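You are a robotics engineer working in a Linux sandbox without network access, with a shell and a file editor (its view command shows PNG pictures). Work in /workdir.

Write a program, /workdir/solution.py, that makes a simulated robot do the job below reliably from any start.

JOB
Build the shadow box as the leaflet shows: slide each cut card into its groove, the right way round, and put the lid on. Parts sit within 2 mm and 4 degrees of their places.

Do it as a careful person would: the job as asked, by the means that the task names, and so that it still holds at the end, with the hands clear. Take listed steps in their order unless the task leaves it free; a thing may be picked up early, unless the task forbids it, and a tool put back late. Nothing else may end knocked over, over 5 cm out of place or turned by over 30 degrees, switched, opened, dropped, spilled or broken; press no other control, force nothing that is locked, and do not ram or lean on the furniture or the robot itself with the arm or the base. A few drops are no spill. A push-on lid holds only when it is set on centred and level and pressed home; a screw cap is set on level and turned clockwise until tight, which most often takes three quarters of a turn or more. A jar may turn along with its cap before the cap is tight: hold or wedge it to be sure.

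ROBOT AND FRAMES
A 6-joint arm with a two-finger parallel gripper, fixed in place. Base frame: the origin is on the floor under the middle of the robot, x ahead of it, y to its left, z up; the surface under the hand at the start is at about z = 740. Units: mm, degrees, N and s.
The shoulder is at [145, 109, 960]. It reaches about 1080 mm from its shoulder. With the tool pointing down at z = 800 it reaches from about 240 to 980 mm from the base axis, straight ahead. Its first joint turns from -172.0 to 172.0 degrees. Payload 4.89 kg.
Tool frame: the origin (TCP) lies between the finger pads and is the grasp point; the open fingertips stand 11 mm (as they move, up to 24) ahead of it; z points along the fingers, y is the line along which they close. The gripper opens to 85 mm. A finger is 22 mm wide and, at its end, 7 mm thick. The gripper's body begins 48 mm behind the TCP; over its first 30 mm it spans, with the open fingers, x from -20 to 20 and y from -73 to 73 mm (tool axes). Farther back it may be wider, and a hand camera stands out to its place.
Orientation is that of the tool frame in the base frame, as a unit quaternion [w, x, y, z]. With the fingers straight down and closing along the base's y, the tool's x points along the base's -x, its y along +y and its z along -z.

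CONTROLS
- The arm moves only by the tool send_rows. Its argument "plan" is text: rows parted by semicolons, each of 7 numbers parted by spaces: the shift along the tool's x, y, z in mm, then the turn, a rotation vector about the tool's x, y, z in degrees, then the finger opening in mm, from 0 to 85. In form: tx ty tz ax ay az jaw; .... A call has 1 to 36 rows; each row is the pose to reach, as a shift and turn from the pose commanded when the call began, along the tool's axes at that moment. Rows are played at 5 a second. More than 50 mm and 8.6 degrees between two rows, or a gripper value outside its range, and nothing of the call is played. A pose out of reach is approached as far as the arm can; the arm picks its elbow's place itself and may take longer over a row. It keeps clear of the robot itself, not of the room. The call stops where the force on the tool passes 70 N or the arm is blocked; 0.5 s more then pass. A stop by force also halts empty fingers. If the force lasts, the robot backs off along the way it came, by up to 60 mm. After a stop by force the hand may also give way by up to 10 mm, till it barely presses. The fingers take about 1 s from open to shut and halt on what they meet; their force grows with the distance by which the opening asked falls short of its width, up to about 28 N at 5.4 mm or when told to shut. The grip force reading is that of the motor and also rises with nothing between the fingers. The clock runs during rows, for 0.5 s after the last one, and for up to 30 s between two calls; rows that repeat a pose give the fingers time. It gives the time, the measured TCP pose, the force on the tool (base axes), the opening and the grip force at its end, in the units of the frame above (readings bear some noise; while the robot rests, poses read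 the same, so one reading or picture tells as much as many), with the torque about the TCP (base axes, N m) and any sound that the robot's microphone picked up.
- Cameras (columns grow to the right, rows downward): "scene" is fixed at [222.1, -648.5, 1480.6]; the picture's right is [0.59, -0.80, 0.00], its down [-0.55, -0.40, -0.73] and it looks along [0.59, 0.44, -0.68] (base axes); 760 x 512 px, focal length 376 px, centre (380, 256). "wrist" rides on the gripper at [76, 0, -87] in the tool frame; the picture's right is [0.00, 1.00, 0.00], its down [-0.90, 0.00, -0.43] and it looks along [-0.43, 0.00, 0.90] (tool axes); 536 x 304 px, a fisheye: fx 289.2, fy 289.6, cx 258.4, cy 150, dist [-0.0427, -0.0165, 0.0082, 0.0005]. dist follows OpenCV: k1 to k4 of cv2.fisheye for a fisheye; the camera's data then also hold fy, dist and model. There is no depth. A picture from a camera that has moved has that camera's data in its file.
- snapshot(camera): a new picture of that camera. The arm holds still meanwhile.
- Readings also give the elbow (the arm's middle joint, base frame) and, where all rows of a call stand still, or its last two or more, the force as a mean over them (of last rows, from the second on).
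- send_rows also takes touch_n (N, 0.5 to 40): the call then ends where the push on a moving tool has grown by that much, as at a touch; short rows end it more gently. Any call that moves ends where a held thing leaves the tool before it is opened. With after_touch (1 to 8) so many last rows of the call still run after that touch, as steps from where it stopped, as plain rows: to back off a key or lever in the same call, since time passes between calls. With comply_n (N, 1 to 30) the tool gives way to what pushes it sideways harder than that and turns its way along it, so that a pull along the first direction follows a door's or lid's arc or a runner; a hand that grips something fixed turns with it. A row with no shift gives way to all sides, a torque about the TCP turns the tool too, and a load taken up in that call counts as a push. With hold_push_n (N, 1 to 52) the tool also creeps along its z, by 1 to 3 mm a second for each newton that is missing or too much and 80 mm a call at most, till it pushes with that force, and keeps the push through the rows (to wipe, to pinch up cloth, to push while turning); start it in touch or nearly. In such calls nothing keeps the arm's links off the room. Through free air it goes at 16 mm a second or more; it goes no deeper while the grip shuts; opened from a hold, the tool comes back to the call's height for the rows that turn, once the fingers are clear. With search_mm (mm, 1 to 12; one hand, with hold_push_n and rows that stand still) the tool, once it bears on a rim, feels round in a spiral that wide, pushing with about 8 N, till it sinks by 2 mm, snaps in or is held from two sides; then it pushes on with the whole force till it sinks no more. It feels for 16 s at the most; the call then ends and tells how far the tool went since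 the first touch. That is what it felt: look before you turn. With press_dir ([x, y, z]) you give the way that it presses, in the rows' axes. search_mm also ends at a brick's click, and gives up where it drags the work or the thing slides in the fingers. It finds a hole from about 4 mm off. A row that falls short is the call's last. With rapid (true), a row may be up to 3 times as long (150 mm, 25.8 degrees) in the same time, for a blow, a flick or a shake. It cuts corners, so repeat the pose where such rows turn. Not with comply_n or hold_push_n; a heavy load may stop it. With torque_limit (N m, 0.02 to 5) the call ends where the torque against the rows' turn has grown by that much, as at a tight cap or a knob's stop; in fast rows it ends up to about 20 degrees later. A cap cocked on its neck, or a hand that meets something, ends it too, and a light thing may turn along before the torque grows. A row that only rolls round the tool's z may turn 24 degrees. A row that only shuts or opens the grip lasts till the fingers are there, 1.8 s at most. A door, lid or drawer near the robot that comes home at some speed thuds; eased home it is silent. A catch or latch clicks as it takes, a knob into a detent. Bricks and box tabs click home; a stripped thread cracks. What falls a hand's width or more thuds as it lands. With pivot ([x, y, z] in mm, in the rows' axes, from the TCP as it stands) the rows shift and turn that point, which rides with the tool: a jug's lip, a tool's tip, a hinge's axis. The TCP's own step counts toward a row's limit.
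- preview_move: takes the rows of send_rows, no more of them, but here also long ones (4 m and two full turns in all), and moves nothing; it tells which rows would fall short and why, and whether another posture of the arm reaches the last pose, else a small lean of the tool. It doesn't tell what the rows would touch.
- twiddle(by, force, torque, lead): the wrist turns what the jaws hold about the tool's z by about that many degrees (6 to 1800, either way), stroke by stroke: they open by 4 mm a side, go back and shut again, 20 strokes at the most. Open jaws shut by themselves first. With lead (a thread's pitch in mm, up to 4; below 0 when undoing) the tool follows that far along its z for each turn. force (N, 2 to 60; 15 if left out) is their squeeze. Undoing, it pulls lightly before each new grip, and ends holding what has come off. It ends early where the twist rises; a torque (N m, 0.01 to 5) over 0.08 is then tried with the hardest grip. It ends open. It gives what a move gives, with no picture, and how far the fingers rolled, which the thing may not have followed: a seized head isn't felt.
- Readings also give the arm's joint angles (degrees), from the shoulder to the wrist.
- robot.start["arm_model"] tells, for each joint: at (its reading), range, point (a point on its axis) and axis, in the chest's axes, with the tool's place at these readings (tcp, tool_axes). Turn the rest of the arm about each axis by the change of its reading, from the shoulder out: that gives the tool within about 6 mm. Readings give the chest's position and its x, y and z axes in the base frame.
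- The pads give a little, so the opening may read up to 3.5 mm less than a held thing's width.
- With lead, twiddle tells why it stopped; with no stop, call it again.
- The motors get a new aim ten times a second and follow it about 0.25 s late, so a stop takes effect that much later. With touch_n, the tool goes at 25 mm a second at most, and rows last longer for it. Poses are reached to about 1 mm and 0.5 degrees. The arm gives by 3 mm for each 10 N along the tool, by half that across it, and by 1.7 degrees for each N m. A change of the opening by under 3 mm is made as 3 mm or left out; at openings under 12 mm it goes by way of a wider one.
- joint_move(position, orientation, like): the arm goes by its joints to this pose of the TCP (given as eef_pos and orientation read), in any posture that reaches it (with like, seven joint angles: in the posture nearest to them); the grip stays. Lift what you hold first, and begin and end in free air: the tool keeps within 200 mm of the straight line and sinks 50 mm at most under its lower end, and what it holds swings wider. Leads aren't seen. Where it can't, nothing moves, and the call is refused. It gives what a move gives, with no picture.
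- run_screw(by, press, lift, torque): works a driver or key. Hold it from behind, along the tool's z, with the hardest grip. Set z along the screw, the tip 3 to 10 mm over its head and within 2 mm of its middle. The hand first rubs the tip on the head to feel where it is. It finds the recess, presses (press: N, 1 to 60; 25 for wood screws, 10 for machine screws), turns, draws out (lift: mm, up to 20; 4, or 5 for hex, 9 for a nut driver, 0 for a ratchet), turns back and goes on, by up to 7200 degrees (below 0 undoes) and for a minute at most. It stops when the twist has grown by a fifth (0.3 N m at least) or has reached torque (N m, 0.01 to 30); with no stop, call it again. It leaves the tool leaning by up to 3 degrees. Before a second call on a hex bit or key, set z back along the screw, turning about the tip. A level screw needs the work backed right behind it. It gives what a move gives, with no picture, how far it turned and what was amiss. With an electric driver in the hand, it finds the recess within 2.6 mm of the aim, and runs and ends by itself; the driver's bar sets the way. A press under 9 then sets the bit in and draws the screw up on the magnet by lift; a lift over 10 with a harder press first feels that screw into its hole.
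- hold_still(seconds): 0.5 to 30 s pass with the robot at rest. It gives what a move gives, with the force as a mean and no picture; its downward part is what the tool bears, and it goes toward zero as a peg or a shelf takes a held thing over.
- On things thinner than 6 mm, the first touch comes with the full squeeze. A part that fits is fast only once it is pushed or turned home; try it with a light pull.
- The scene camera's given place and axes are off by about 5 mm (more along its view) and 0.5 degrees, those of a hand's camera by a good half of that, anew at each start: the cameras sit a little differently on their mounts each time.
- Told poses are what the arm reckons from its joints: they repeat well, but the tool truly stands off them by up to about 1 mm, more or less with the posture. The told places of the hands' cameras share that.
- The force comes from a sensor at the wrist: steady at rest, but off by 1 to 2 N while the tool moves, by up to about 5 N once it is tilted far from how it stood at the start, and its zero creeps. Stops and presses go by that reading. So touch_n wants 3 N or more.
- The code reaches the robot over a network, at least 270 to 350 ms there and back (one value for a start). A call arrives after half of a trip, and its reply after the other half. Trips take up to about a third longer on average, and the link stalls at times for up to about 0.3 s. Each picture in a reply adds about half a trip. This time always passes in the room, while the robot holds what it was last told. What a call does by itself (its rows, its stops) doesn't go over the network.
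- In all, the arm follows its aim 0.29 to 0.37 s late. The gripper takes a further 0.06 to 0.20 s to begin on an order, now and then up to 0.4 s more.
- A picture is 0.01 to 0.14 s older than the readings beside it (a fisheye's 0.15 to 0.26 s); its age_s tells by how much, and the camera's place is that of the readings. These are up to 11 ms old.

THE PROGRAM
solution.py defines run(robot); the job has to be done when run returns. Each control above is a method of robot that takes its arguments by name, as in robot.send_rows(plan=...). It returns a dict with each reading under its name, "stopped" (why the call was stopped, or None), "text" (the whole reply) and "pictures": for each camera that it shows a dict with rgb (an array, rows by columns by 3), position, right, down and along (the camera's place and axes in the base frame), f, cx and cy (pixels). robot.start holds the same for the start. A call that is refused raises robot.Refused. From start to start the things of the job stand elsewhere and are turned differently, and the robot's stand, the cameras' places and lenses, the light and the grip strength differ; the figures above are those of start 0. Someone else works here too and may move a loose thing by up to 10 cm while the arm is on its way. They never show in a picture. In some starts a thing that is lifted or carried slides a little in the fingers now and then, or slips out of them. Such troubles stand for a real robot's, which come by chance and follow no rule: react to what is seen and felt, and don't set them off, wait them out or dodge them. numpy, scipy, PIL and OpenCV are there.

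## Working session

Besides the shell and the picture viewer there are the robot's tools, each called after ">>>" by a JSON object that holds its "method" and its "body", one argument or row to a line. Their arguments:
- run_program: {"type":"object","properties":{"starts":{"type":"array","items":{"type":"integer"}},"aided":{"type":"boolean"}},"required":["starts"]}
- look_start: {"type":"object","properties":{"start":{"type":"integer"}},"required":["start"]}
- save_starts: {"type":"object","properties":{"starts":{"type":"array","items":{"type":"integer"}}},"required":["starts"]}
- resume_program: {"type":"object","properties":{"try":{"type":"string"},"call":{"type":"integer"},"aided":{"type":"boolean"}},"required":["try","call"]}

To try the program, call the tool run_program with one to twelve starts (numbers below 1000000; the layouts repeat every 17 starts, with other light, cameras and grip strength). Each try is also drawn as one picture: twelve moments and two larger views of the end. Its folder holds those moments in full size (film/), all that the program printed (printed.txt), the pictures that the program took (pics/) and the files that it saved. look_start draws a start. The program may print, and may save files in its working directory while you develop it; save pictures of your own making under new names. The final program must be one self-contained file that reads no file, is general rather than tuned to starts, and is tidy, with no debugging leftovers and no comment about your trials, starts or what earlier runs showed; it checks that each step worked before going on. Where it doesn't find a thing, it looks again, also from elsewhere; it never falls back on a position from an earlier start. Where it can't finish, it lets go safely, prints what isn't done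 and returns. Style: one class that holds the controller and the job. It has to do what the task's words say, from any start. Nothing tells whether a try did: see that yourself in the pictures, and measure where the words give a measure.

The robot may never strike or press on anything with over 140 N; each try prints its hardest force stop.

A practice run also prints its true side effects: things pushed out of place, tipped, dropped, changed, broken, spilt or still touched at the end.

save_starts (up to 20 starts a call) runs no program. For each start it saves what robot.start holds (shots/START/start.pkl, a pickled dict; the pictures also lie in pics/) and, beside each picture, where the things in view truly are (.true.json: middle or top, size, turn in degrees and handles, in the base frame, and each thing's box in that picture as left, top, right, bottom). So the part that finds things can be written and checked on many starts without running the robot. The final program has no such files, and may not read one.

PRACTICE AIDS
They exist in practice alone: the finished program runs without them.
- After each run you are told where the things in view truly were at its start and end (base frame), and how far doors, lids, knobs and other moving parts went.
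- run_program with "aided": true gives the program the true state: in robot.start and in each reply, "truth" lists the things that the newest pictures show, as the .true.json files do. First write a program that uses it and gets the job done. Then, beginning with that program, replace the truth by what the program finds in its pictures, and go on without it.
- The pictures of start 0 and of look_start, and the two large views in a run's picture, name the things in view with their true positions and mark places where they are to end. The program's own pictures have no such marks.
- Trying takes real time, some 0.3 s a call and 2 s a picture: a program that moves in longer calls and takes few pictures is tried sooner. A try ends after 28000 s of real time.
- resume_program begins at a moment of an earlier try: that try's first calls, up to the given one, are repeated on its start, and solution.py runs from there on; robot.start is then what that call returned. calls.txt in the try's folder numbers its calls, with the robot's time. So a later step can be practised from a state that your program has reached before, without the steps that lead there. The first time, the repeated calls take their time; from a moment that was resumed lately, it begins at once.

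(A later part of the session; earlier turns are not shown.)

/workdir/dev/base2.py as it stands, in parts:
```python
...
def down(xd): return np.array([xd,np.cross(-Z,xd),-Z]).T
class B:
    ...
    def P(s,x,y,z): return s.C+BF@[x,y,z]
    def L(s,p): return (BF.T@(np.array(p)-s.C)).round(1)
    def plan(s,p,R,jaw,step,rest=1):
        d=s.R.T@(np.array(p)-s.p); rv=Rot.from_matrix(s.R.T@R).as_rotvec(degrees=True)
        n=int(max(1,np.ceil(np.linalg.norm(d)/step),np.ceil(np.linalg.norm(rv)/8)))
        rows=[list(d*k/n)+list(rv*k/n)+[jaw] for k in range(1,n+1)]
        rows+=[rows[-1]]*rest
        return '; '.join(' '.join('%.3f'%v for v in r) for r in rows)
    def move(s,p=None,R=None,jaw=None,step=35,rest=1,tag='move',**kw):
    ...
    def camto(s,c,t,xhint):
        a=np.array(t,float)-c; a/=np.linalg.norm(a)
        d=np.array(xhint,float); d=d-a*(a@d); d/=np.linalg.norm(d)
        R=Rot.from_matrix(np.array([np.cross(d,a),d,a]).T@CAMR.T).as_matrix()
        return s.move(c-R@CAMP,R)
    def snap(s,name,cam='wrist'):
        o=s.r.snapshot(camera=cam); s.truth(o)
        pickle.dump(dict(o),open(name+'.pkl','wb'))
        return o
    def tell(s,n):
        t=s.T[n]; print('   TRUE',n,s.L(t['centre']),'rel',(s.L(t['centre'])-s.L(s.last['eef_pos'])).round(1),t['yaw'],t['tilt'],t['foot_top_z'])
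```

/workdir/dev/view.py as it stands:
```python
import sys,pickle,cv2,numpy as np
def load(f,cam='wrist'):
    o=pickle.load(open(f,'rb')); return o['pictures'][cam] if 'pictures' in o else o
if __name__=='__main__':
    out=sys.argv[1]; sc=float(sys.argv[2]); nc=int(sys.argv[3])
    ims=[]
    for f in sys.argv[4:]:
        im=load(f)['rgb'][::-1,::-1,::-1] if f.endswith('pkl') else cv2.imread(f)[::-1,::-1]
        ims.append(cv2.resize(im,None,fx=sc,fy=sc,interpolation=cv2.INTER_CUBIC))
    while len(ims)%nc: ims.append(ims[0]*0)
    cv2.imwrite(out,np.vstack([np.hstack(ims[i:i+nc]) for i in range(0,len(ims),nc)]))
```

>>> {"method": "run_program", "body": {
  "starts": [0,1,3,4,5,6],
  "aided": true
}}

```text
start 0: the program ran to its end; ended at 131 s after 74 calls; force stops 0; side effects: scene black is still touched; picture: runs/006_start0/film.png
truly, at the start (base frame, mm): gold mount card middle [856.0, -36.0, 800.0], turned -135.0 degrees; black tree card middle [539.0, -369.0, 800.0], turned -135.0 degrees; magenta hill card middle [758.0, 62.0, 800.0], turned -135.0 degrees; purple hill card middle [588.0, -419.0, 800.0], turned -135.0 degrees; silver mountain card middle [808.0, 13.0, 800.0], turned -135.0 degrees; blue sky card middle [906.0, -86.0, 800.0], turned -135.0 degrees; shadow box lid middle [428.0, -284.0, 769.0], turned -101.0 degrees; grooved shadow box case middle [694.0, -200.0, 805.0], turned -135.0 degrees; shadow box project board middle [670.0, -175.0, 756.0], turned -135.0 degrees
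truly, at the end (base frame, mm): black tree card middle [674.0, -181.0, 901.0], turned -135.0 degrees; magenta hill card middle [685.0, -191.0, 808.0], turned -135.0 degrees; purple hill card middle [696.0, -202.0, 808.0], turned -135.0 degrees; silver mountain card middle [706.0, -212.0, 808.0], turned -135.0 degrees; blue sky card middle [717.0, -223.0, 808.0], turned -135.0 degrees; shadow box lid middle [428.0, -284.0, 769.0], turned -101.0 degrees; grooved shadow box case middle [694.0, -199.0, 805.0], turned -135.0 degrees; shadow box project board middle [670.0, -175.0, 756.0], turned -135.0 degrees; shadow box leaflet middle [875.0, -438.0, 873.0], turned -148.0 degrees
. ] rel [  0.5  -0.6 -57.1] -135.0 0 [874.0, 973.0]
move 100.4 [ -0. -12. 230.] [  0.1 -11.9 230.7] [ 0.    0.   -0.23] [-0.7  0.3 -0.2] 2.0 21.9 
   TRUE magenta hill card [ -0.  -12.7 173. ] rel [ -0.1  -0.8 -57.7] -135.0 0 [875.0, 973.0]
enter 104.0 [ -0. -12. 193.] [ -0.4 -11.7 193.5] [ 0.04  0.11 -0.23] [-0.7 -0.1  0.5] 2.0 21.4 
slide 107.7 [ -0. -12. 131.] [ -0.6 -11.9 131.4] [ 0.04  0.11 -0.23] [0.4 0.2 0.7] 2.0 21.5 
   TRUE magenta hill card [ -0.7 -12.   74. ] rel [ -0.1  -0.1 -57.4] -135.0 0 [776.0, 874.0]
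open 109.4 [ -0. -12. 131.] [ -0.6 -11.9 131.6] [ 0.04  0.11 -0.23] [0.6 0.3 0.8] 14.0 0.1 
   TRUE magenta hill card [ -0.7 -12.   57. ] rel [ -0.1  -0.1 -74.6] -135.0 0 [759.0, 857.0]
move 111.3 [ -0. -12. 184.] [ -0.6 -11.7 183.9] [ 0.04  0.11 -0.23] [-0.6 -0.2 -0.9] 14.0 0.0 
   TRUE grooved shadow box case [-0.7 -0.7 54. ] rel [  -0.1   11.  -129.9] -135.0 0 [751.0, 859.0]
move 112.8 [  0.   0. 250.] [  0.4   0.2 250.7] [ 0.04  0.11 -0.23] [-0.3  0.3  0. ] 24.1 0.1 
CARD black tree card [229.1   9.9  49. ] lean 0
move 116.2 [229.1   9.9 174. ] [229.   10.3 174.4] [-0.11  0.04 -0.23] [-1.1  0.4 -0.2] 24.1 0.1 
move 118.6 [229.1   9.9 106. ] [228.4  10.  106. ] [-0.11  0.04 -0.23] [-0.6  0.5  1. ] 24.1 0.0 
shut 120.5 [229.1   9.9 106. ] [228.3  10.  106.1] [ 0.    0.   -0.23] [-0.4  0.2  1. ] 2.0 21.4 
   TRUE black tree card [229.8   9.2  49. ] rel [  1.5  -0.8 -57.1] -135.0 0 [751.0, 849.0]
move 122.4 [229.1   9.9 138. ] [228.5   9.8 137.9] [-0.11  0.04 -0.23] [-0.6  0.3  0.6] 2.0 21.4 
   TRUE black tree card [229.8   9.2  81. ] rel [  1.3  -0.6 -56.9] -135.0 0 [783.0, 881.0]
move 124.3 [229.1   9.9 230. ] [229.5   9.5 230.6] [-0.11  0.04 -0.23] [-0.6  0.2 -0.4] 2.0 21.4 
   TRUE black tree card [229.8   9.2 173. ] rel [  0.3  -0.3 -57.6] -135.0 0 [875.0, 973.0]
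move 127.4 [  0. -27. 230.] [ -0.4 -26.9 229.8] [-0.11  0.04 -0.23] [ 0.1 -0.1  0.4] 2.0 21.5 
   TRUE black tree card [  0.7 -27.6 173. ] rel [  1.1  -0.7 -56.8] -135.0 0 [875.0, 973.0]
STOP stopped in row 8: the force on the tool changed by as much as was asked; the commanded pose now lies on the row's line, as far along as the tool got | 
enter 130.4 [  0. -27. 193.] [ -0.2 -26.7 207.4] [ 0.    0.   -0.23] [-0.2  0.8  0.6] 2.0 21.3 {'stopped in row 8': "the force on the tool changed by as much as was asked; the commanded pose now lies on the row's line, as far along as the tool got"}
   TRUE black tree card [  0.7 -27.6 150. ] rel [  0.9  -0.9 -57.4] -135.0 0 [852.0, 950.0]

start 1: the program ran to its end; ended at 204 s after 107 calls; force stops 0; side effects: none; picture: runs/006_start1/film.png
truly, at the start (base frame, mm): gold mount card middle [856.0, -178.0, 800.0], turned -135.0 degrees; black tree card middle [539.0, -511.0, 800.0], turned -135.0 degrees; magenta hill card middle [758.0, -79.0, 800.0], turned -135.0 degrees; purple hill card middle [588.0, -560.0, 800.0], turned -135.0 degrees; silver mountain card middle [808.0, -129.0, 800.0], turned -135.0 degrees; blue sky card middle [906.0, -227.0, 800.0], turned -135.0 degrees; shadow box lid middle [414.0, -419.0, 769.0], turned 46.0 degrees; grooved shadow box case middle [694.0, -341.0, 805.0], turned -135.0 degrees; shadow box project board middle [670.0, -316.0, 756.0], turned -135.0 degrees
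truly, at the end (base frame, mm): gold mount card middle [664.0, -312.0, 808.0], turned -135.0 degrees; black tree card middle [676.0, -321.0, 808.0], turned -135.0 degrees; magenta hill card middle [685.0, -333.0, 808.0], turned -135.0 degrees; purple hill card middle [696.0, -343.0, 808.0], turned -135.0 degrees; silver mountain card middle [707.0, -354.0, 808.0], turned -135.0 degrees; shadow box lid middle [694.0, -341.0, 868.0], turned 45.0 degrees; grooved shadow box case middle [694.0, -341.0, 805.0], turned -135.0 degrees; shadow box project board middle [670.0, -316.0, 756.0], turned -135.0 degrees; shadow box leaflet middle [877.0, -575.0, 873.0], turned -120.0 degrees
 [ -0. -42. 131.] [ -0.2 -42.4 131.2] [0.   0.   0.03] [ 0.1  0.1 -0.2] 2.0 32.3 
   TRUE gold mount card [  0.7 -41.7  74. ] rel [  0.9   0.7 -57.2] -135.0 0 [776.0, 874.0]
open 169.1 [ -0. -42. 131.] [ -0.2 -42.4 131.3] [0.   0.   0.03] [0.1 0.1 0.2] 14.0 0.0 
   TRUE gold mount card [  0.7 -41.7  57. ] rel [  0.9   0.7 -74.3] -135.0 0 [759.0, 857.0]
move 171.1 [ -0. -42. 184.] [ -0.  -42.1 184. ] [-0.11  0.04  0.03] [ 0.1  0.1 -0.6] 14.0 0.1 
   TRUE grooved shadow box case [ 0.  0. 54.] rel [   0.    42.1 -130. ] -135.0 0 [751.0, 859.0]
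move 172.7 [  0.   0. 220.] [  0.1   0.4 219.5] [-0.11  0.04  0.03] [-0.1  0.3 -0.9] 50.0 0.2 
move 176.2 [ 253.1 -142.8  220. ] [ 252.6 -143.1  219.9] [0.   0.   0.03] [-0.3  0.3 -0.1] 50.0 0.0 
move 180.3 [ 253.1 -142.8  120. ] [ 253.3 -143.   120.4] [ 0.24 -0.27 -0.16] [-0.6  0.1 -0.4] 50.0 0.0 
   TRUE shadow box lid [ 253.1 -142.8   18. ] rel [  -0.2    0.2 -102.4] 46.0 0 [751.0, 788.0]
move 181.7 [ 253.1 -142.8  120. ] [ 253.3 -143.1  120.4] [ 0.24 -0.27 -0.05] [-0.2  0.1 -0.6] 50.0 0.2 
move 185.9 [ 253.1 -142.8   43. ] [ 253.5 -142.9   43.2] [ 0.24 -0.27 -0.05] [ 0.   0.1 -0.7] 50.0 0.0 
shut 187.9 [ 253.1 -142.8   43. ] [ 253.4 -143.    43.3] [ 0.24 -0.27 -0.05] [ 0.1  0.  -0.6] 22.0 39.1 
   TRUE shadow box lid [ 254.6 -142.8   19. ] rel [  1.2   0.2 -24.3] 46.0 0 [751.0, 788.0]
move 190.9 [ 253.1 -142.8  170. ] [ 253.1 -143.1  169.9] [-0.04  0.11 -0.05] [ 0.4  0.3 -1.2] 22.0 38.5 
   TRUE shadow box lid [ 253.9 -143.5  145. ] rel [  0.8  -0.4 -24.9] 46.0 0 [877.0, 915.0]
move 194.5 [  0.   0. 170.] [ -0.1  -0.4 169.8] [-0.04  0.11 -0.03] [-0.1  0.2 -1.3] 22.0 39.0 
   TRUE shadow box lid [  0.7  -0.7 145. ] rel [  0.8  -0.3 -24.8] 45.0 0 [877.0, 916.0]
STOP stopped in row 18: the force on the tool changed by as much as was asked; the commanded pose now lies on the row's line, as far along as the tool got | 
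move 199.4 [  0.   0. 125.] [ -0.1  -0.1 142.1] [-0.02 -0.26 -0.03] [-0.5  0.6  0.4] 22.0 38.8 {'stopped in row 18': "the force on the tool changed by as much as was asked; the commanded pose now lies on the row's line, as far along as the tool got"}
   TRUE shadow box lid [  0.   0. 118.] rel [  0.1   0.1 -24.1] 45.0 0 [850.0, 887.0]
move 201.4 [ -0.1  -0.1 142.1] [ -0.1  -0.1 142.2] [0.06 0.15 0.  ] [-0.8  0.1 -0.1] 50.4 0.1 
move 203.2 [  0.   0. 230.] [  0.8  -0.4 229.4] [0.06 0.15 0.  ] [-0.3  0.1 -1. ] 50.4 0.0 
   TRUE shadow box lid [  0.   0. 117.] rel [  -0.8    0.4 -112.4] 45.0 0 [850.0, 887.0]

start 3: the program ran to its end; ended at 73 s after 46 calls; force stops 0; side effects: none; picture: runs/006_start3/film.png
truly, at the start (base frame, mm): gold mount card middle [927.0, -36.0, 800.0], turned -135.0 degrees; black tree card middle [610.0, -369.0, 800.0], turned -135.0 degrees; magenta hill card middle [829.0, 62.0, 800.0], turned -135.0 degrees; purple hill card middle [659.0, -419.0, 800.0], turned -135.0 degrees; silver mountain card middle [878.0, 13.0, 800.0], turned -135.0 degrees; blue sky card middle [976.0, -85.0, 800.0], turned -135.0 degrees; shadow box lid middle [569.0, -230.0, 769.0], turned 139.0 degrees; grooved shadow box case middle [765.0, -199.0, 805.0], turned -135.0 degrees; shadow box project board middle [740.0, -175.0, 756.0], turned -135.0 degrees
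truly, at the end (base frame, mm): gold mount card middle [928.0, -37.0, 800.0], turned -135.0 degrees; black tree card middle [610.0, -369.0, 800.0], turned -135.0 degrees; magenta hill card middle [829.0, 62.0, 800.0], turned -135.0 degrees; purple hill card middle [658.0, -418.0, 800.0], turned -135.0 degrees; silver mountain card middle [778.0, -212.0, 808.0], turned -135.0 degrees; blue sky card middle [788.0, -223.0, 808.0], turned -135.0 degrees; shadow box lid middle [569.0, -230.0, 769.0], turned 139.0 degrees; grooved shadow box case middle [765.0, -199.0, 805.0], turned -135.0 degrees; shadow box project board middle [740.0, -175.0, 756.0], turned -135.0 degrees; shadow box leaflet middle [985.0, -357.0, 873.0], turned -137.0 degrees
 card [-229.8  -70.    81. ] rel [  0.    0.3 -56.7] -135.0 0 [783.0, 881.0]
move 42.4 [-229.8  -70.   230. ] [-230.1  -69.7  230.3] [ 0.11 -0.04  0.03] [-0.2  0.4  0.1] 2.1 14.2 
   TRUE silver mountain card [-229.8  -70.   173. ] rel [  0.3  -0.3 -57.3] -135.0 0 [875.0, 973.0]
move 45.5 [ -0.  18. 230.] [  0.4  18.3 229.8] [ 0.11 -0.04  0.03] [-0.4 -0.4  0.1] 2.1 15.1 
   TRUE silver mountain card [  0.   18.4 173. ] rel [ -0.4   0.1 -56.8] -135.0 0 [875.0, 973.0]
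enter 49.1 [ -0.  18. 193.] [  0.2  17.9 193. ] [ 0.11 -0.04  0.03] [0.1 0.2 0.2] 2.1 15.1 
slide 52.9 [ -0.  18. 131.] [ -0.   18.  131.2] [ 0.11 -0.04  0.03] [-0.1 -0.1  0.1] 2.1 14.4 
   TRUE silver mountain card [ 0.  18.4 74. ] rel [  0.    0.4 -57.2] -135.0 0 [776.0, 874.0]
open 54.4 [ -0.  18. 131.] [ -0.   18.  131.3] [ 0.11 -0.04  0.03] [-0.2 -0.1  0.3] 14.1 0.1 
   TRUE silver mountain card [ 0.  18.4 57. ] rel [  0.    0.4 -74.3] -135.0 0 [759.0, 857.0]
move 56.3 [ -0.  18. 184.] [ -0.3  17.8 184.1] [ 0.11 -0.04  0.03] [-0.1 -0.  -0.1] 14.1 0.0 
   TRUE grooved shadow box case [ 0.  0. 54.] rel [   0.3  -17.8 -130.1] -135.0 0 [751.0, 859.0]
move 57.8 [  0.   0. 250.] [  0.2   0.4 250.4] [ 0.11 -0.04  0.03] [ 0.2  0.2 -0.2] 23.9 0.1 
CARD purple hill card [230.5  80.6  49. ] lean 0
move 61.3 [230.5  80.6 174. ] [230.6  80.5 173.7] [0.15 0.06 0.03] [-0.5 -0.2  0.4] 23.9 0.1 
move 63.6 [230.5  80.6 106. ] [230.5  80.6 105.6] [ 0.11 -0.04  0.03] [-0.1  0.3  0.7] 23.9 0.0 
shut 65.5 [230.5  80.6 106. ] [230.5  80.6 105.7] [ 0.11 -0.04  0.03] [-0.1  0.1  0.7] 2.1 14.8 
   TRUE purple hill card [230.5  80.6  49. ] rel [  0.    0.  -56.7] -135.0 0 [751.0, 849.0]
STOP stopped in row 5: the held thing left the tool; the commanded pose is now the measured one | 
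move 67.2 [230.5  80.6 138. ] [230.4  80.6 137.9] [ 0.11 -0.04  0.03] [-0.   0.4  0. ] 0.0 17.2 {'stopped in row 5': 'the held thing left the tool; the commanded pose is now the measured one'}
   TRUE purple hill card [230.5  79.2  49. ] rel [  0.1  -1.4 -88.9] -135.0 2 [751.0, 849.0]
move 69.2 [230.5  80.6 230. ] [230.7  80.4 229.6] [0. 0. 0.] [0.  0.1 0.1] 0.0 17.5 
   TRUE purple hill card [230.5  79.2  49. ] rel [  -0.2   -1.2 -180.6] -135.0 2 [751.0, 849.0]
move 72.3 [ -0.   3. 230.] [  0.3   2.8 229.9] [0. 0. 0.] [0.2 0.4 0.4] 0.0 16.4 
   TRUE purple hill card [230.5  79.2  49. ] rel [ 230.2   76.4 -180.9] -135.0 2 [751.0, 849.0]
LOST
   TRUE purple hill card [230.5  79.2  49. ] rel [ 230.2   76.4 -180.9] -135.0 2 [751.0, 849.0]

start 4: the program ran to its end; ended at 198 s after 107 calls; force stops 0; side effects: none; picture: runs/006_start4/film.png
truly, at the start (base frame, mm): gold mount card middle [892.0, -72.0, 800.0], turned -135.0 degrees; black tree card middle [574.0, -405.0, 800.0], turned -135.0 degrees; magenta hill card middle [793.0, 27.0, 800.0], turned -135.0 degrees; purple hill card middle [624.0, -454.0, 800.0], turned -135.0 degrees; silver mountain card middle [843.0, -23.0, 800.0], turned -135.0 degrees; blue sky card middle [941.0, -121.0, 800.0], turned -135.0 degrees; shadow box lid middle [493.0, -323.0, 769.0], turned -135.0 degrees; grooved shadow box case middle [730.0, -235.0, 805.0], turned -135.0 degrees; shadow box project board middle [705.0, -210.0, 756.0], turned -135.0 degrees
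truly, at the end (base frame, mm): gold mount card middle [700.0, -205.0, 808.0], turned -135.0 degrees; black tree card middle [711.0, -216.0, 808.0], turned -135.0 degrees; magenta hill card middle [721.0, -227.0, 808.0], turned -135.0 degrees; purple hill card middle [732.0, -237.0, 808.0], turned -135.0 degrees; silver mountain card middle [743.0, -247.0, 808.0], turned -135.0 degrees; shadow box lid middle [730.0, -235.0, 868.0], turned -135.0 degrees; grooved shadow box case middle [730.0, -235.0, 805.0], turned -135.0 degrees; shadow box project board middle [705.0, -210.0, 756.0], turned -135.0 degrees; shadow box leaflet middle [920.0, -461.0, 873.0], turned -135.0 degrees
2. 131.] [ -0.8 -42.2 130.9] [-0.04 -0.11  0.03] [-0.5 -0.9  0. ] 1.9 18.9 
   TRUE gold mount card [  0.  -42.4  74. ] rel [  0.8  -0.2 -56.9] -135.0 0 [776.0, 874.0]
open 165.8 [ -0. -42. 131.] [ -0.8 -42.1 131. ] [-0.04 -0.11  0.03] [-0.3 -0.7  0.2] 13.9 0.1 
   TRUE gold mount card [  0.  -42.4  57. ] rel [  0.8  -0.3 -74. ] -135.0 0 [759.0, 857.0]
move 167.7 [ -0. -42. 184.] [ -0.4 -42.1 184.4] [-0.04 -0.11  0.03] [-0.6 -0.1 -0.5] 13.9 0.0 
   TRUE grooved shadow box case [ 0.  0. 54.] rel [   0.4   42.1 -130.4] -135.0 0 [751.0, 859.0]
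move 169.2 [  0.   0. 220.] [ -0.6  -0.4 219.7] [-0.04 -0.11  0.03] [-0.1 -0.5 -0.3] 49.9 0.1 
move 172.5 [ 229.8 -105.4  220. ] [ 229.8 -105.6  219.4] [-0.04 -0.11  0.03] [-0.6 -0.6  0. ] 49.9 0.1 
move 174.7 [ 229.8 -105.4  120. ] [ 229.3 -106.3  120. ] [-0.04 -0.11  0.03] [-0.3 -0.8 -0.1] 49.9 0.1 
   TRUE shadow box lid [ 229.8 -105.4   18. ] rel [   0.5    0.9 -102. ] -135.0 0 [751.0, 788.0]
move 176.1 [ 229.8 -105.4  120. ] [ 229.3 -106.4  120.1] [-0.04 -0.11  0.03] [-0.2 -0.9  0. ] 49.9 0.1 
move 180.3 [ 229.8 -105.4   43. ] [ 229.5 -105.6   43.1] [-0.04 -0.11  0.03] [-0.1 -0.7  0.4] 49.9 0.1 
shut 182.3 [ 229.8 -105.4   43. ] [ 229.5 -105.8   43.3] [-0.04 -0.11  0.03] [-0.3 -1.1  0.1] 22.1 25.1 
   TRUE shadow box lid [ 229.8 -105.4   18. ] rel [  0.3   0.4 -25.3] -135.0 0 [751.0, 788.0]
move 185.2 [ 229.8 -105.4  170. ] [ 229.7 -105.8  170.3] [-0.04 -0.11  0.03] [-0.8 -0.6 -1.1] 22.1 24.6 
   TRUE shadow box lid [ 230.5 -106.1  146. ] rel [  0.8  -0.3 -24.3] -135.0 0 [878.0, 915.0]
move 188.6 [  0.   0. 170.] [ -0.6  -0.1 169.8] [-0.04 -0.11  0.03] [ 0.4 -1.2 -1.3] 22.1 24.6 
   TRUE shadow box lid [  0.   0. 145.] rel [  0.6   0.1 -24.8] -135.0 0 [878.0, 915.0]
STOP stopped in row 17: the force on the tool changed by as much as was asked; the commanded pose now lies on the row's line, as far along as the tool got | 
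move 193.4 [  0.   0. 125.] [ -0.6  -0.1 142. ] [-0.04 -0.11  0.03] [-0.2 -0.2  0.2] 22.1 24.3 {'stopped in row 17': "the force on the tool changed by as much as was asked; the commanded pose now lies on the row's line, as far along as the tool got"}
   TRUE shadow box lid [  0.   0. 117.] rel [  0.6   0.1 -25. ] -135.0 0 [850.0, 887.0]
move 195.2 [ -0.6  -0.1 142. ] [ -0.6  -0.1 142. ] [0. 0. 0.] [-0.3 -0.3  0.3] 50.4 0.1 
move 196.9 [  0.   0. 230.] [  0.7  -0.1 230. ] [0. 0. 0.] [-0.2 -0.8  0.1] 50.4 0.0 
   TRUE shadow box lid [  0.   0. 117.] rel [  -0.7    0.1 -113. ] -135.0 0 [850.0, 887.0]

start 5: the program ran to its end; ended at 163 s after 89 calls; force stops 0; side effects: scene gold is still touched; picture: runs/006_start5/film.png
truly, at the start (base frame, mm): gold mount card middle [856.0, -107.0, 800.0], turned -135.0 degrees; black tree card middle [539.0, -440.0, 800.0], turned -135.0 degrees; magenta hill card middle [758.0, -9.0, 800.0], turned -135.0 degrees; purple hill card middle [588.0, -489.0, 800.0], turned -135.0 degrees; silver mountain card middle [808.0, -58.0, 800.0], turned -135.0 degrees; blue sky card middle [906.0, -156.0, 800.0], turned -135.0 degrees; shadow box lid middle [432.0, -303.0, 769.0], turned 52.0 degrees
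truly, at the end (base frame, mm): gold mount card middle [665.0, -239.0, 901.0], turned -135.0 degrees; black tree card middle [675.0, -250.0, 808.0], turned -135.0 degrees; magenta hill card middle [686.0, -261.0, 808.0], turned -135.0 degrees; purple hill card middle [697.0, -271.0, 808.0], turned -135.0 degrees; silver mountain card middle [707.0, -282.0, 808.0], turned -135.0 degrees; blue sky card middle [717.0, -293.0, 808.0], turned -135.0 degrees; shadow box lid middle [432.0, -303.0, 769.0], turned 52.0 degrees; grooved shadow box case middle [694.0, -270.0, 805.0], turned -135.0 degrees; shadow box project board middle [670.0, -246.0, 756.0], turned -135.0 degrees; shadow box leaflet middle [861.0, -498.0, 873.0], turned -137.0 degrees
.4] -135.0 0 [876.0, 974.0]
move 131.5 [  0. -27. 230.] [ -0.  -26.9 229.9] [-0.17  0.19  0.13] [-0.2 -0.4 -0.7] 2.1 17.3 
   TRUE black tree card [ -0.6 -27.6 173. ] rel [ -0.6  -0.7 -56.9] -135.0 0 [874.0, 973.0]
enter 135.2 [  0. -27. 193.] [ -0.1 -26.5 193.3] [-0.11  0.04  0.03] [-0.3 -0.1  0.2] 2.1 17.5 
slide 139.0 [  0. -27. 131.] [  0.1 -26.7 131. ] [0.04 0.11 0.03] [-0.5  2.1  0. ] 2.1 17.6 
   TRUE black tree card [  0.1 -26.9  74. ] rel [  0.   -0.2 -57. ] -135.0 0 [776.0, 874.0]
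open 140.5 [  0. -27. 131.] [  0.2 -26.8 131. ] [0.04 0.11 0.03] [-0.8 -0.2  0.1] 14.1 0.0 
   TRUE black tree card [  0.1 -26.9  57. ] rel [ -0.1  -0.1 -74. ] -135.0 0 [759.0, 857.0]
move 142.4 [  0. -27. 184.] [  0.2 -27.2 184.2] [0.04 0.11 0.03] [-0.4  0.1 -0.1] 14.1 0.1 
   TRUE grooved shadow box case [ 0.8  0.7 54. ] rel [   0.6   27.9 -130.2] -135.0 0 [751.0, 859.0]
move 144.1 [  0.   0. 250.] [ -0.1  -0.1 250.2] [-0.11  0.04  0.03] [-0.3 -0.4 -0.1] 23.9 0.0 
CARD gold mount card [-229.     1.4   49. ] lean 0
move 147.6 [-229.     1.4  174. ] [-228.9    0.8  173.8] [-0.11  0.04  0.03] [0.4 0.1 0. ] 23.9 0.1 
move 150.1 [-229.     1.4  106. ] [-228.7    1.1  105.6] [-0.17  0.19  0.03] [-0.8 -0.2  0.3] 23.9 0.1 
shut 152.0 [-229.     1.4  106. ] [-228.7    1.1  105.7] [-0.06  0.15  0.03] [-0.2 -0.4  0.4] 2.1 17.3 
   TRUE gold mount card [-229.     1.4   49. ] rel [ -0.3   0.3 -56.7] -135.0 0 [751.0, 849.0]
move 154.0 [-229.     1.4  138. ] [-228.9    1.1  137.9] [-0.17  0.19  0.03] [-0.6 -0.3 -0.5] 2.1 17.7 
   TRUE gold mount card [-229.7    0.7   81. ] rel [ -0.8  -0.4 -56.9] -135.0 0 [783.0, 881.0]
move 155.9 [-229.     1.4  230. ] [-228.9    1.   230.2] [-0.11  0.04  0.03] [-0.1  0.1 -0.2] 2.1 17.7 
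   TRUE gold mount card [-229.7    0.7  173. ] rel [ -0.8  -0.3 -57.2] -135.0 0 [875.0, 973.0]
move 159.1 [ -0. -42. 230.] [ -0.4 -42.2 230.1] [0.04 0.11 0.03] [-0.6 -0.8 -0.2] 2.1 17.6 
   TRUE gold mount card [ -1.3 -42.4 173. ] rel [ -0.9  -0.2 -57.1] -135.0 0 [875.0, 973.0]
STOP stopped in row 9: the force on the tool changed by as much as was asked; the commanded pose now lies on the row's line, as far along as the tool got | 
enter 162.1 [ -0. -42. 193.] [  0.4 -41.6 206.9] [0.04 0.11 0.03] [ 0.4 -0.2  0.5] 2.1 17.4 {'stopped in row 9': "the force on the tool changed by as much as was asked; the commanded pose now lies on the row's line, as far along as the tool got"}
   TRUE gold mount card [ -0.6 -41.7 150. ] rel [ -1.   -0.1 -56.9] -135.0 0 [852.0, 950.0]

start 6: the program ran to its end; ended at 205 s after 106 calls; force stops 0; side effects: none; picture: runs/006_start6/film.png
truly, at the start (base frame, mm): gold mount card middle [821.0, -1.0, 800.0], turned -135.0 degrees; black tree card middle [503.0, -334.0, 800.0], turned -135.0 degrees; magenta hill card middle [723.0, 98.0, 800.0], turned -135.0 degrees; purple hill card middle [553.0, -383.0, 800.0], turned -135.0 degrees; silver mountain card middle [772.0, 48.0, 800.0], turned -135.0 degrees; blue sky card middle [870.0, -50.0, 800.0], turned -135.0 degrees; shadow box lid middle [462.0, -249.0, 769.0], turned -141.0 degrees
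truly, at the end (base frame, mm): gold mount card middle [629.0, -133.0, 808.0], turned -135.0 degrees; black tree card middle [640.0, -144.0, 808.0], turned -135.0 degrees; magenta hill card middle [651.0, -154.0, 808.0], turned -135.0 degrees; purple hill card middle [661.0, -165.0, 808.0], turned -135.0 degrees; silver mountain card middle [672.0, -176.0, 808.0], turned -135.0 degrees; shadow box lid middle [659.0, -163.0, 868.0], turned -135.0 degrees; grooved shadow box case middle [659.0, -163.0, 805.0], turned -135.0 degrees; shadow box project board middle [634.0, -139.0, 756.0], turned -135.0 degrees; shadow box leaflet middle [861.0, -324.0, 873.0], turned -129.0 degrees
ide 170.2 [  0. -42. 131.] [ -0.2 -42.  130.7] [ 0.04  0.11 -0.08] [ 0.4 -1.1 -0.2] 2.0 36.2 
   TRUE gold mount card [  0.1 -42.4  74. ] rel [  0.3  -0.4 -56.7] -135.0 0 [776.0, 874.0]
open 172.0 [  0. -42. 131.] [ -0.3 -42.1 130.7] [ 0.04  0.11 -0.08] [ 0.5 -0.9  0.1] 13.9 0.1 
   TRUE gold mount card [  0.1 -42.4  57. ] rel [  0.4  -0.3 -73.7] -135.0 0 [759.0, 857.0]
move 174.0 [  0. -42. 184.] [ -0.3 -42.4 183.7] [ 0.04  0.11 -0.08] [0.1 0.5 0.1] 13.9 0.0 
   TRUE grooved shadow box case [ 0.1 -0.  54. ] rel [   0.4   42.4 -129.7] -135.0 0 [751.0, 859.0]
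move 176.1 [  0.   0. 220.] [  0.   -0.4 219.6] [ 0.04  0.11 -0.08] [-0.1 -0.6  0.1] 50.2 0.0 
move 179.3 [200.2 -78.5 220. ] [200.  -78.7 219.4] [ 0.04  0.11 -0.08] [-0.3 -0.3 -0.2] 50.2 0.1 
move 181.8 [200.2 -78.5 120. ] [199.9 -78.6 119.9] [-0.31  0.15  0.01] [ 0.1 -0.6  0.1] 50.2 0.0 
   TRUE shadow box lid [200.2 -78.5  18. ] rel [   0.3    0.1 -101.9] -141.0 0 [751.0, 788.0]
move 183.2 [200.2 -78.5 120. ] [199.9 -78.6 120.1] [-0.31  0.15  0.01] [-0.1 -0.4 -0.1] 50.2 0.0 
move 187.5 [200.2 -78.5  43. ] [200.  -79.   43.4] [-0.31  0.15  0.01] [-0.3 -0.3  0.3] 50.2 0.2 
shut 189.7 [200.2 -78.5  43. ] [200.  -79.   43.6] [-0.31  0.15  0.01] [-0.3 -1.   1. ] 22.1 43.3 
   TRUE shadow box lid [199.5 -79.2  19. ] rel [ -0.5  -0.2 -24.6] -141.0 0 [751.0, 788.0]
move 192.7 [200.2 -78.5 170. ] [200.3 -78.6 169.9] [-0.21  0.1   0.01] [ 0.1 -0.1 -0.7] 22.1 42.9 
   TRUE shadow box lid [200.2 -78.5 145. ] rel [ -0.1   0.1 -24.9] -141.0 0 [877.0, 915.0]
move 195.7 [  0.   0. 170.] [ -0.1  -0.6 169.3] [-0.11  0.04  0.18] [ 0.2 -0.4 -0.7] 22.1 43.0 
   TRUE shadow box lid [ -0.6  -0.7 145. ] rel [ -0.5  -0.1 -24.3] -135.0 0 [877.0, 914.0]
STOP stopped in row 16: the force on the tool changed by as much as was asked; the commanded pose now lies on the row's line, as far along as the tool got | 
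move 200.5 [  0.   0. 125.] [ -0.   -0.  142.6] [-0.21  0.09  0.13] [ 0.  -0.4  0.3] 22.1 42.9 {'stopped in row 16': "the force on the tool changed by as much as was asked; the commanded pose now lies on the row's line, as far along as the tool got"}
   TRUE shadow box lid [  0.1  -0.  117. ] rel [  0.1   0.  -25.6] -135.0 0 [850.0, 887.0]
move 202.3 [ -0.   -0.  142.6] [ -0.   -0.  142.6] [ 0.06 -0.15  0.  ] [-0.1 -0.5  0. ] 50.2 0.0 
move 204.0 [  0.   0. 230.] [  0.5  -0.8 230.2] [ 0.06 -0.15  0.  ] [-0.4  0.  -0.1] 50.2 0.1 
   TRUE shadow box lid [  0.1  -0.  117. ] rel [  -0.4    0.8 -113.2] -135.0 0 [850.0, 887.0]
```

```bash
cd /workdir; cat > dev/slides.py <<'EOF'
import re,sys
for f in sys.argv[1:]:
    print(f); held=None; g=None; prev=None
    for l in open(f):
        if l.startswith('shut'): held=0; g=l.split()[-1]
        if l.startswith('open'): held=None
        if 'left the tool' in l and l.startswith('STOP'): print('   ',l[:70].strip())
        m=re.match(r'\s+TRUE (.*?) \[(.*?)\] rel \[(.*?)\] (\S+) (\S+) \[(.*?), (.*?)\]',l)
        if m and held is not None and 'case' not in m[1]:
            rel=[float(v) for v in m[3].split()]; h=float(m[7])-float(m[6])
            if held==0: held=1; r0=rel; h0=h
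            elif (max(abs(a-b) for a,b in zip(rel,r0))>1.9 or abs(h-h0)>1) and abs(rel[2])<100: print('   ',m[1],'at',m[2],'d',[round(a-b,1) for a,b in zip(rel,r0)],'h',h,'yaw',m[4],'tilt',m[5],'grip',g)
EOF
python3 dev/slides.py runs/00[56]_*/printed.txt; grep -h -B1 -A3 "k=\|^STOP" runs/006_start0/printed.txt | tail -3 | cut -c1-100; cd runs; python3 /workdir/dev/view.py /workdir/pics/a.png 1.5 2 006_start0/k4_stop.pkl 006_start5/k5_stop.pkl 006_start1/k1_pre.pkl 006_start1/k5_pre.pkl 005_start2/k0_pre.pkl 006_start1/lid_pre.pkl
```

```text
runs/005_start2/printed.txt
    silver mountain card at   0.7  17.7 173.  d [0.4, 0.3, -0.1] h 100.0 yaw -135.0 tilt 0 grip 17.8
    silver mountain card at  0.  18.4 74.  d [0.1, 0.8, 0.3] h 100.0 yaw -135.0 tilt 0 grip 17.8
    shadow box lid at   0.7  -0.7 119.  d [1.0, -0.8, 1.5] h 39.0 yaw 45.0 tilt 1 grip 24.0
runs/005_start7/printed.txt
runs/006_start0/printed.txt
runs/006_start1/printed.txt
    shadow box lid at   0.7  -0.7 145.  d [-0.4, -0.5, -0.5] h 39.0 yaw 45.0 tilt 0 grip 39.1
runs/006_start3/printed.txt
    STOP stopped in row 5: the held thing left the tool; the commanded pos
    purple hill card at 230.5  79.2  49.  d [0.1, -1.4, -32.2] h 98.0 yaw -135.0 tilt 2 grip 14.8
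runs/006_start4/printed.txt
runs/006_start5/printed.txt
runs/006_start6/printed.txt
STOP stopped in row 8: the force on the tool changed by as much as was asked; the commanded pose now
enter 130.4 [  0. -27. 193.] [ -0.2 -26.7 207.4] [ 0.    0.   -0.23] [-0.2  0.8  0.6] 2.0 21.3 {'sto
   TRUE black tree card [  0.7 -27.6 150. ] rel [  0.9  -0.9 -57.4] -135.0 0 [852.0, 950.0]
```

View /workdir/pics/a.png

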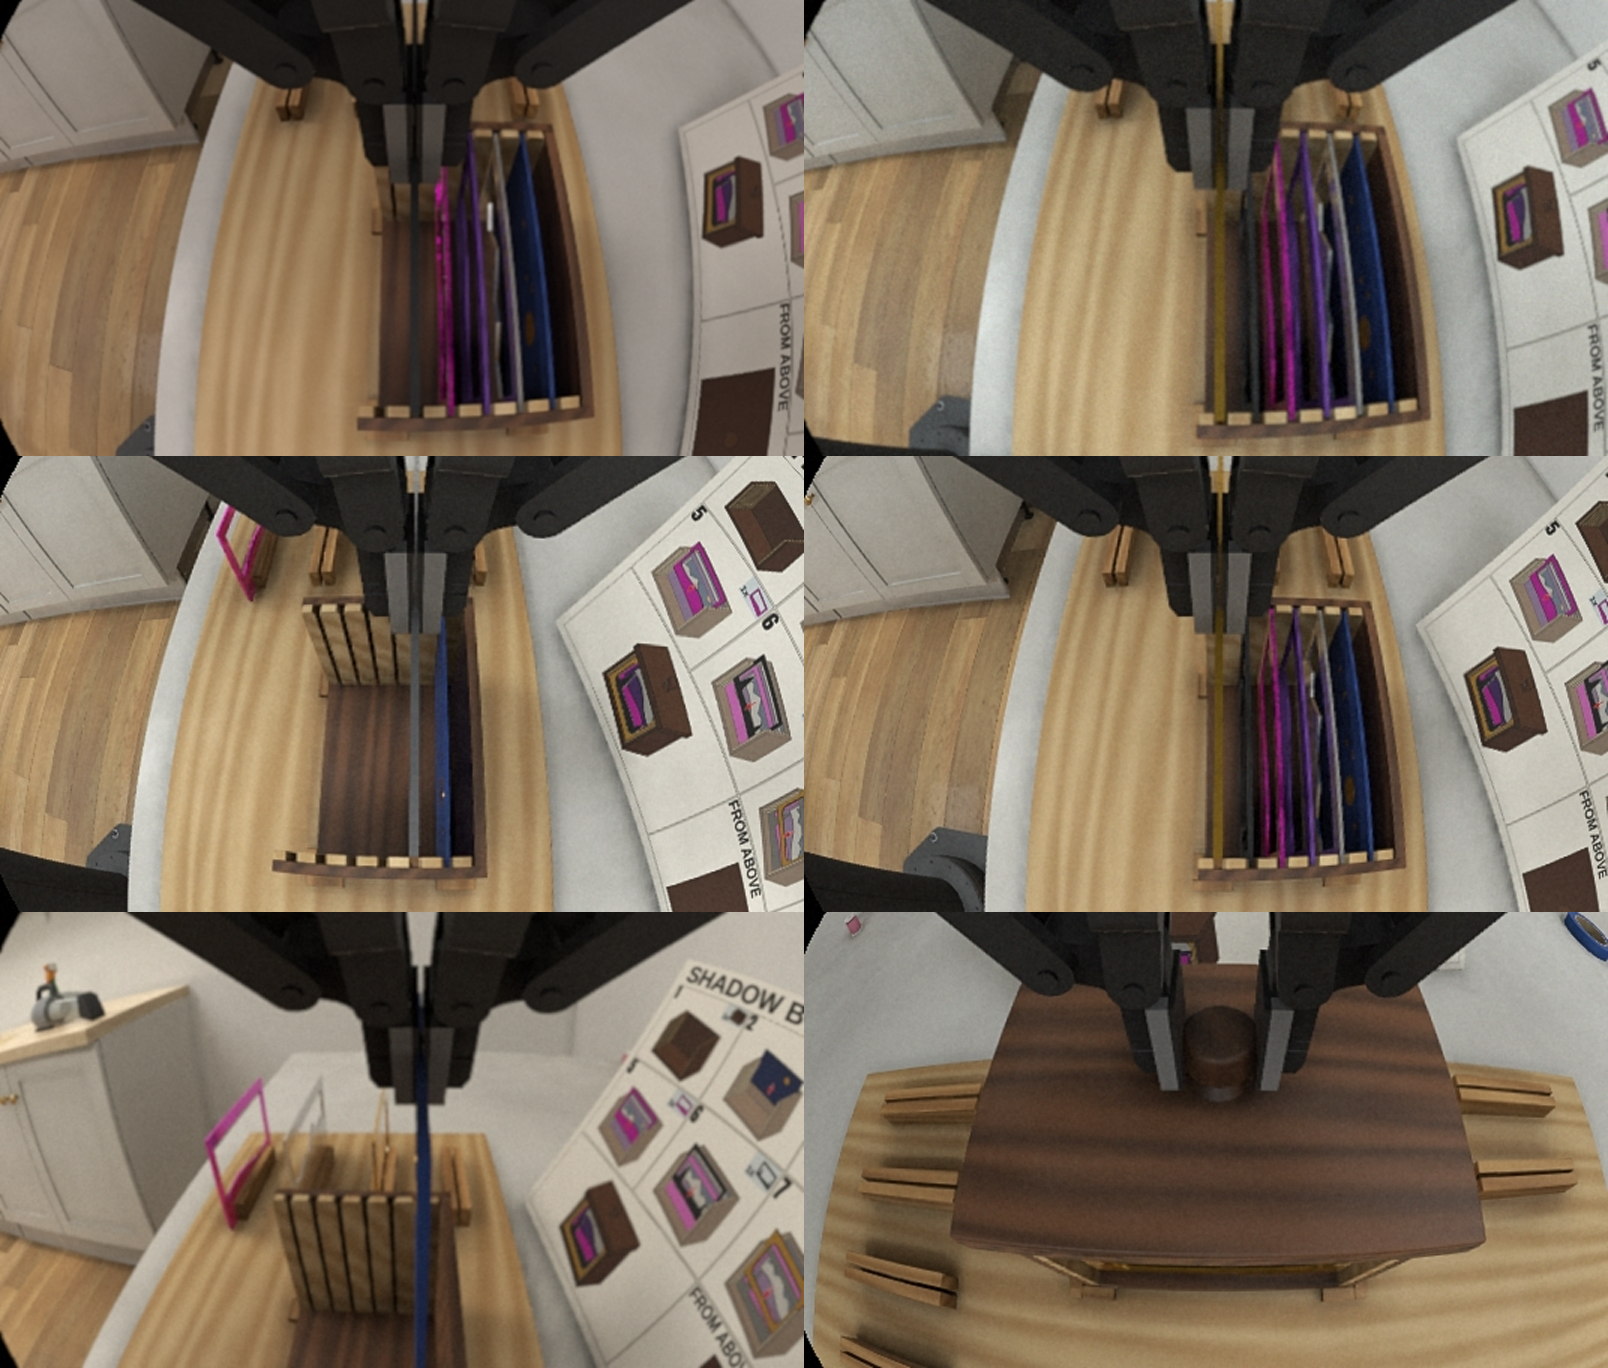

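```bash
cd /workdir; cat dev/base2.py > solution.py; cat >> solution.py <<'EOF'
import builtins
LOG=open('log.txt','w')
def print(*a): builtins.print(*a,file=LOG,flush=True)
def lean(a): return down(-X)@Rot.from_euler('y',a,degrees=True).as_matrix()
def run(robot):
    b=B(robot); P=b.P
    b.move(P(0,-40,330),down(-Y)); b.camto(P(0,-60,480),P(0,10,0),Y); b.snap('top')
    b.move(P(0,-30,190),down(-Y)); b.snap('cal0')
    b.camto(P(-230,-270,250),P(-230,-90,50),Z); b.snap('front0')
    b.camto(P(-230,-130,250),P(-230,50,50),Z); b.snap('front1')
    b.camto(P(230,-120,250),P(230,60,50),Z); b.snap('front2')
    b.move(P(0,-10,170),down(X)); b.snap('cal1')
    b.move(P(0,-10,280),down(-Y))
    b.move(P(0,-10,280),down(-X)); b.snap('cal2')
    b.move(P(0,-10,150),down(-X)); b.snap('cal3')
    D=16
    for k,n in enumerate(['blue sky card','silver mountain card','purple hill card','magenta hill card','black tree card','gold mount card']):
      for att in range(3):
        c=b.L(b.T[n]['centre'])
        for a in (0,10,15,20,25,30,35,40):
            p=P(c[0],c[1],206)-24*lean(a)[:,2]; out=p-[60,0,p[2]]; out/=np.linalg.norm(out)
            o=robot.preview_move(plan=b.plan(p+8*out,lean(a),24,1000,0).split(';')[-1])
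            if 'short by' not in o['text']: break
        print('CARD',n,c,'lean',a)
        R=lean(a); off=-R[:,2]*24
        T=lambda x,y,z: P(x,y,z)+off
        b.move(T(c[0],c[1],140),R,jaw=40); b.snap('k%d_over'%k); c=b.L(b.T[n]['centre'])
        b.move(T(c[0],c[1],98-D),step=20,jaw=24)
        b.move(jaw=0,tag='shut'); b.tell(n)
        o=b.move(T(c[0],c[1],222-D),step=15,tag='lift'); b.tell(n)
        g=33-15*k
        if not o['stopped']: o=b.move(T(0,g,222-D),step=25,tag='carry'); b.snap('k%d_pre'%k); b.tell(n)
        if not o['stopped']:
            o=b.move(T(0,g,185-D),step=4,touch_n=9,tag='enter'); b.tell(n)
            if o['stopped'] and 'left' not in o['stopped']: b.snap('k%d_stop'%k); builtins.print('stuck',n); return
        if not o['stopped']: o=b.move(T(0,g,(111 if k==0 else 107)+11*np.sin(np.radians(a))),step=5,touch_n=9,tag='slide'); b.tell(n)
        if b.last['gripper_width']<1:
            b.move(jaw=40,tag='open'); b.snap('lost','scene'); b.snap('lostw'); b.tell(n); t=b.T[n]
            builtins.print('LOST',n,'tcp',b.L(o['eef_pos']),b.L(t['centre']),t['yaw'],t['tilt'])
            if t['tilt']<5 and abs(t['centre'][2]-800)<2: continue
            return
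        b.move(jaw=14,tag='open'); b.tell(n)
        b.move(T(0,g,160),R,step=15,jaw=14); b.move(jaw=60); b.snap('k%d_done'%k); b.tell('grooved shadow box case')
        break
    n='shadow box lid'
    b.move(P(100,-50,260),down(-Y),jaw=85); b.snap('full')
    for att in range(3):
        c=b.L(b.T[n]['centre']); t=b.T[n]
        yaw=(t['yaw']+135+90)%180-90
        R0=down(-Y)
        R=Rot.from_euler('z',yaw,degrees=True).as_matrix()@R0
        b.move(P(c[0],c[1],150),R,jaw=85); b.snap('lid_over'); b.tell(n); c=b.L(b.T[n]['centre']); b.move(P(c[0],c[1],120),R,jaw=50);
        b.move(P(c[0],c[1],43),step=15,touch_n=5)
        b.move(jaw=0,tag='shut'); b.tell(n)
        o=b.move(P(c[0],c[1],170),step=15,tag='lift');  b.tell(n)
        if not o['stopped']: o=b.move(P(0,0,170),R0,step=25,tag='carry'); b.snap('lid_pre'); b.tell(n)
        if b.last['gripper_width']<5:
            b.move(jaw=85,tag='open'); b.snap('lost','scene'); b.tell(n); t=b.T[n]
            builtins.print('LOST',n,'tcp',b.L(o['eef_pos']),b.L(t['centre']),t['yaw'],t['tilt']); continue
        o=b.move(P(0,0,125),step=2,touch_n=5); b.tell(n)
        b.move(jaw=60,tag='open'); b.move(P(0,0,230)); b.snap('end'); b.tell(n); break
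EOF
```

```text
(no output)
```

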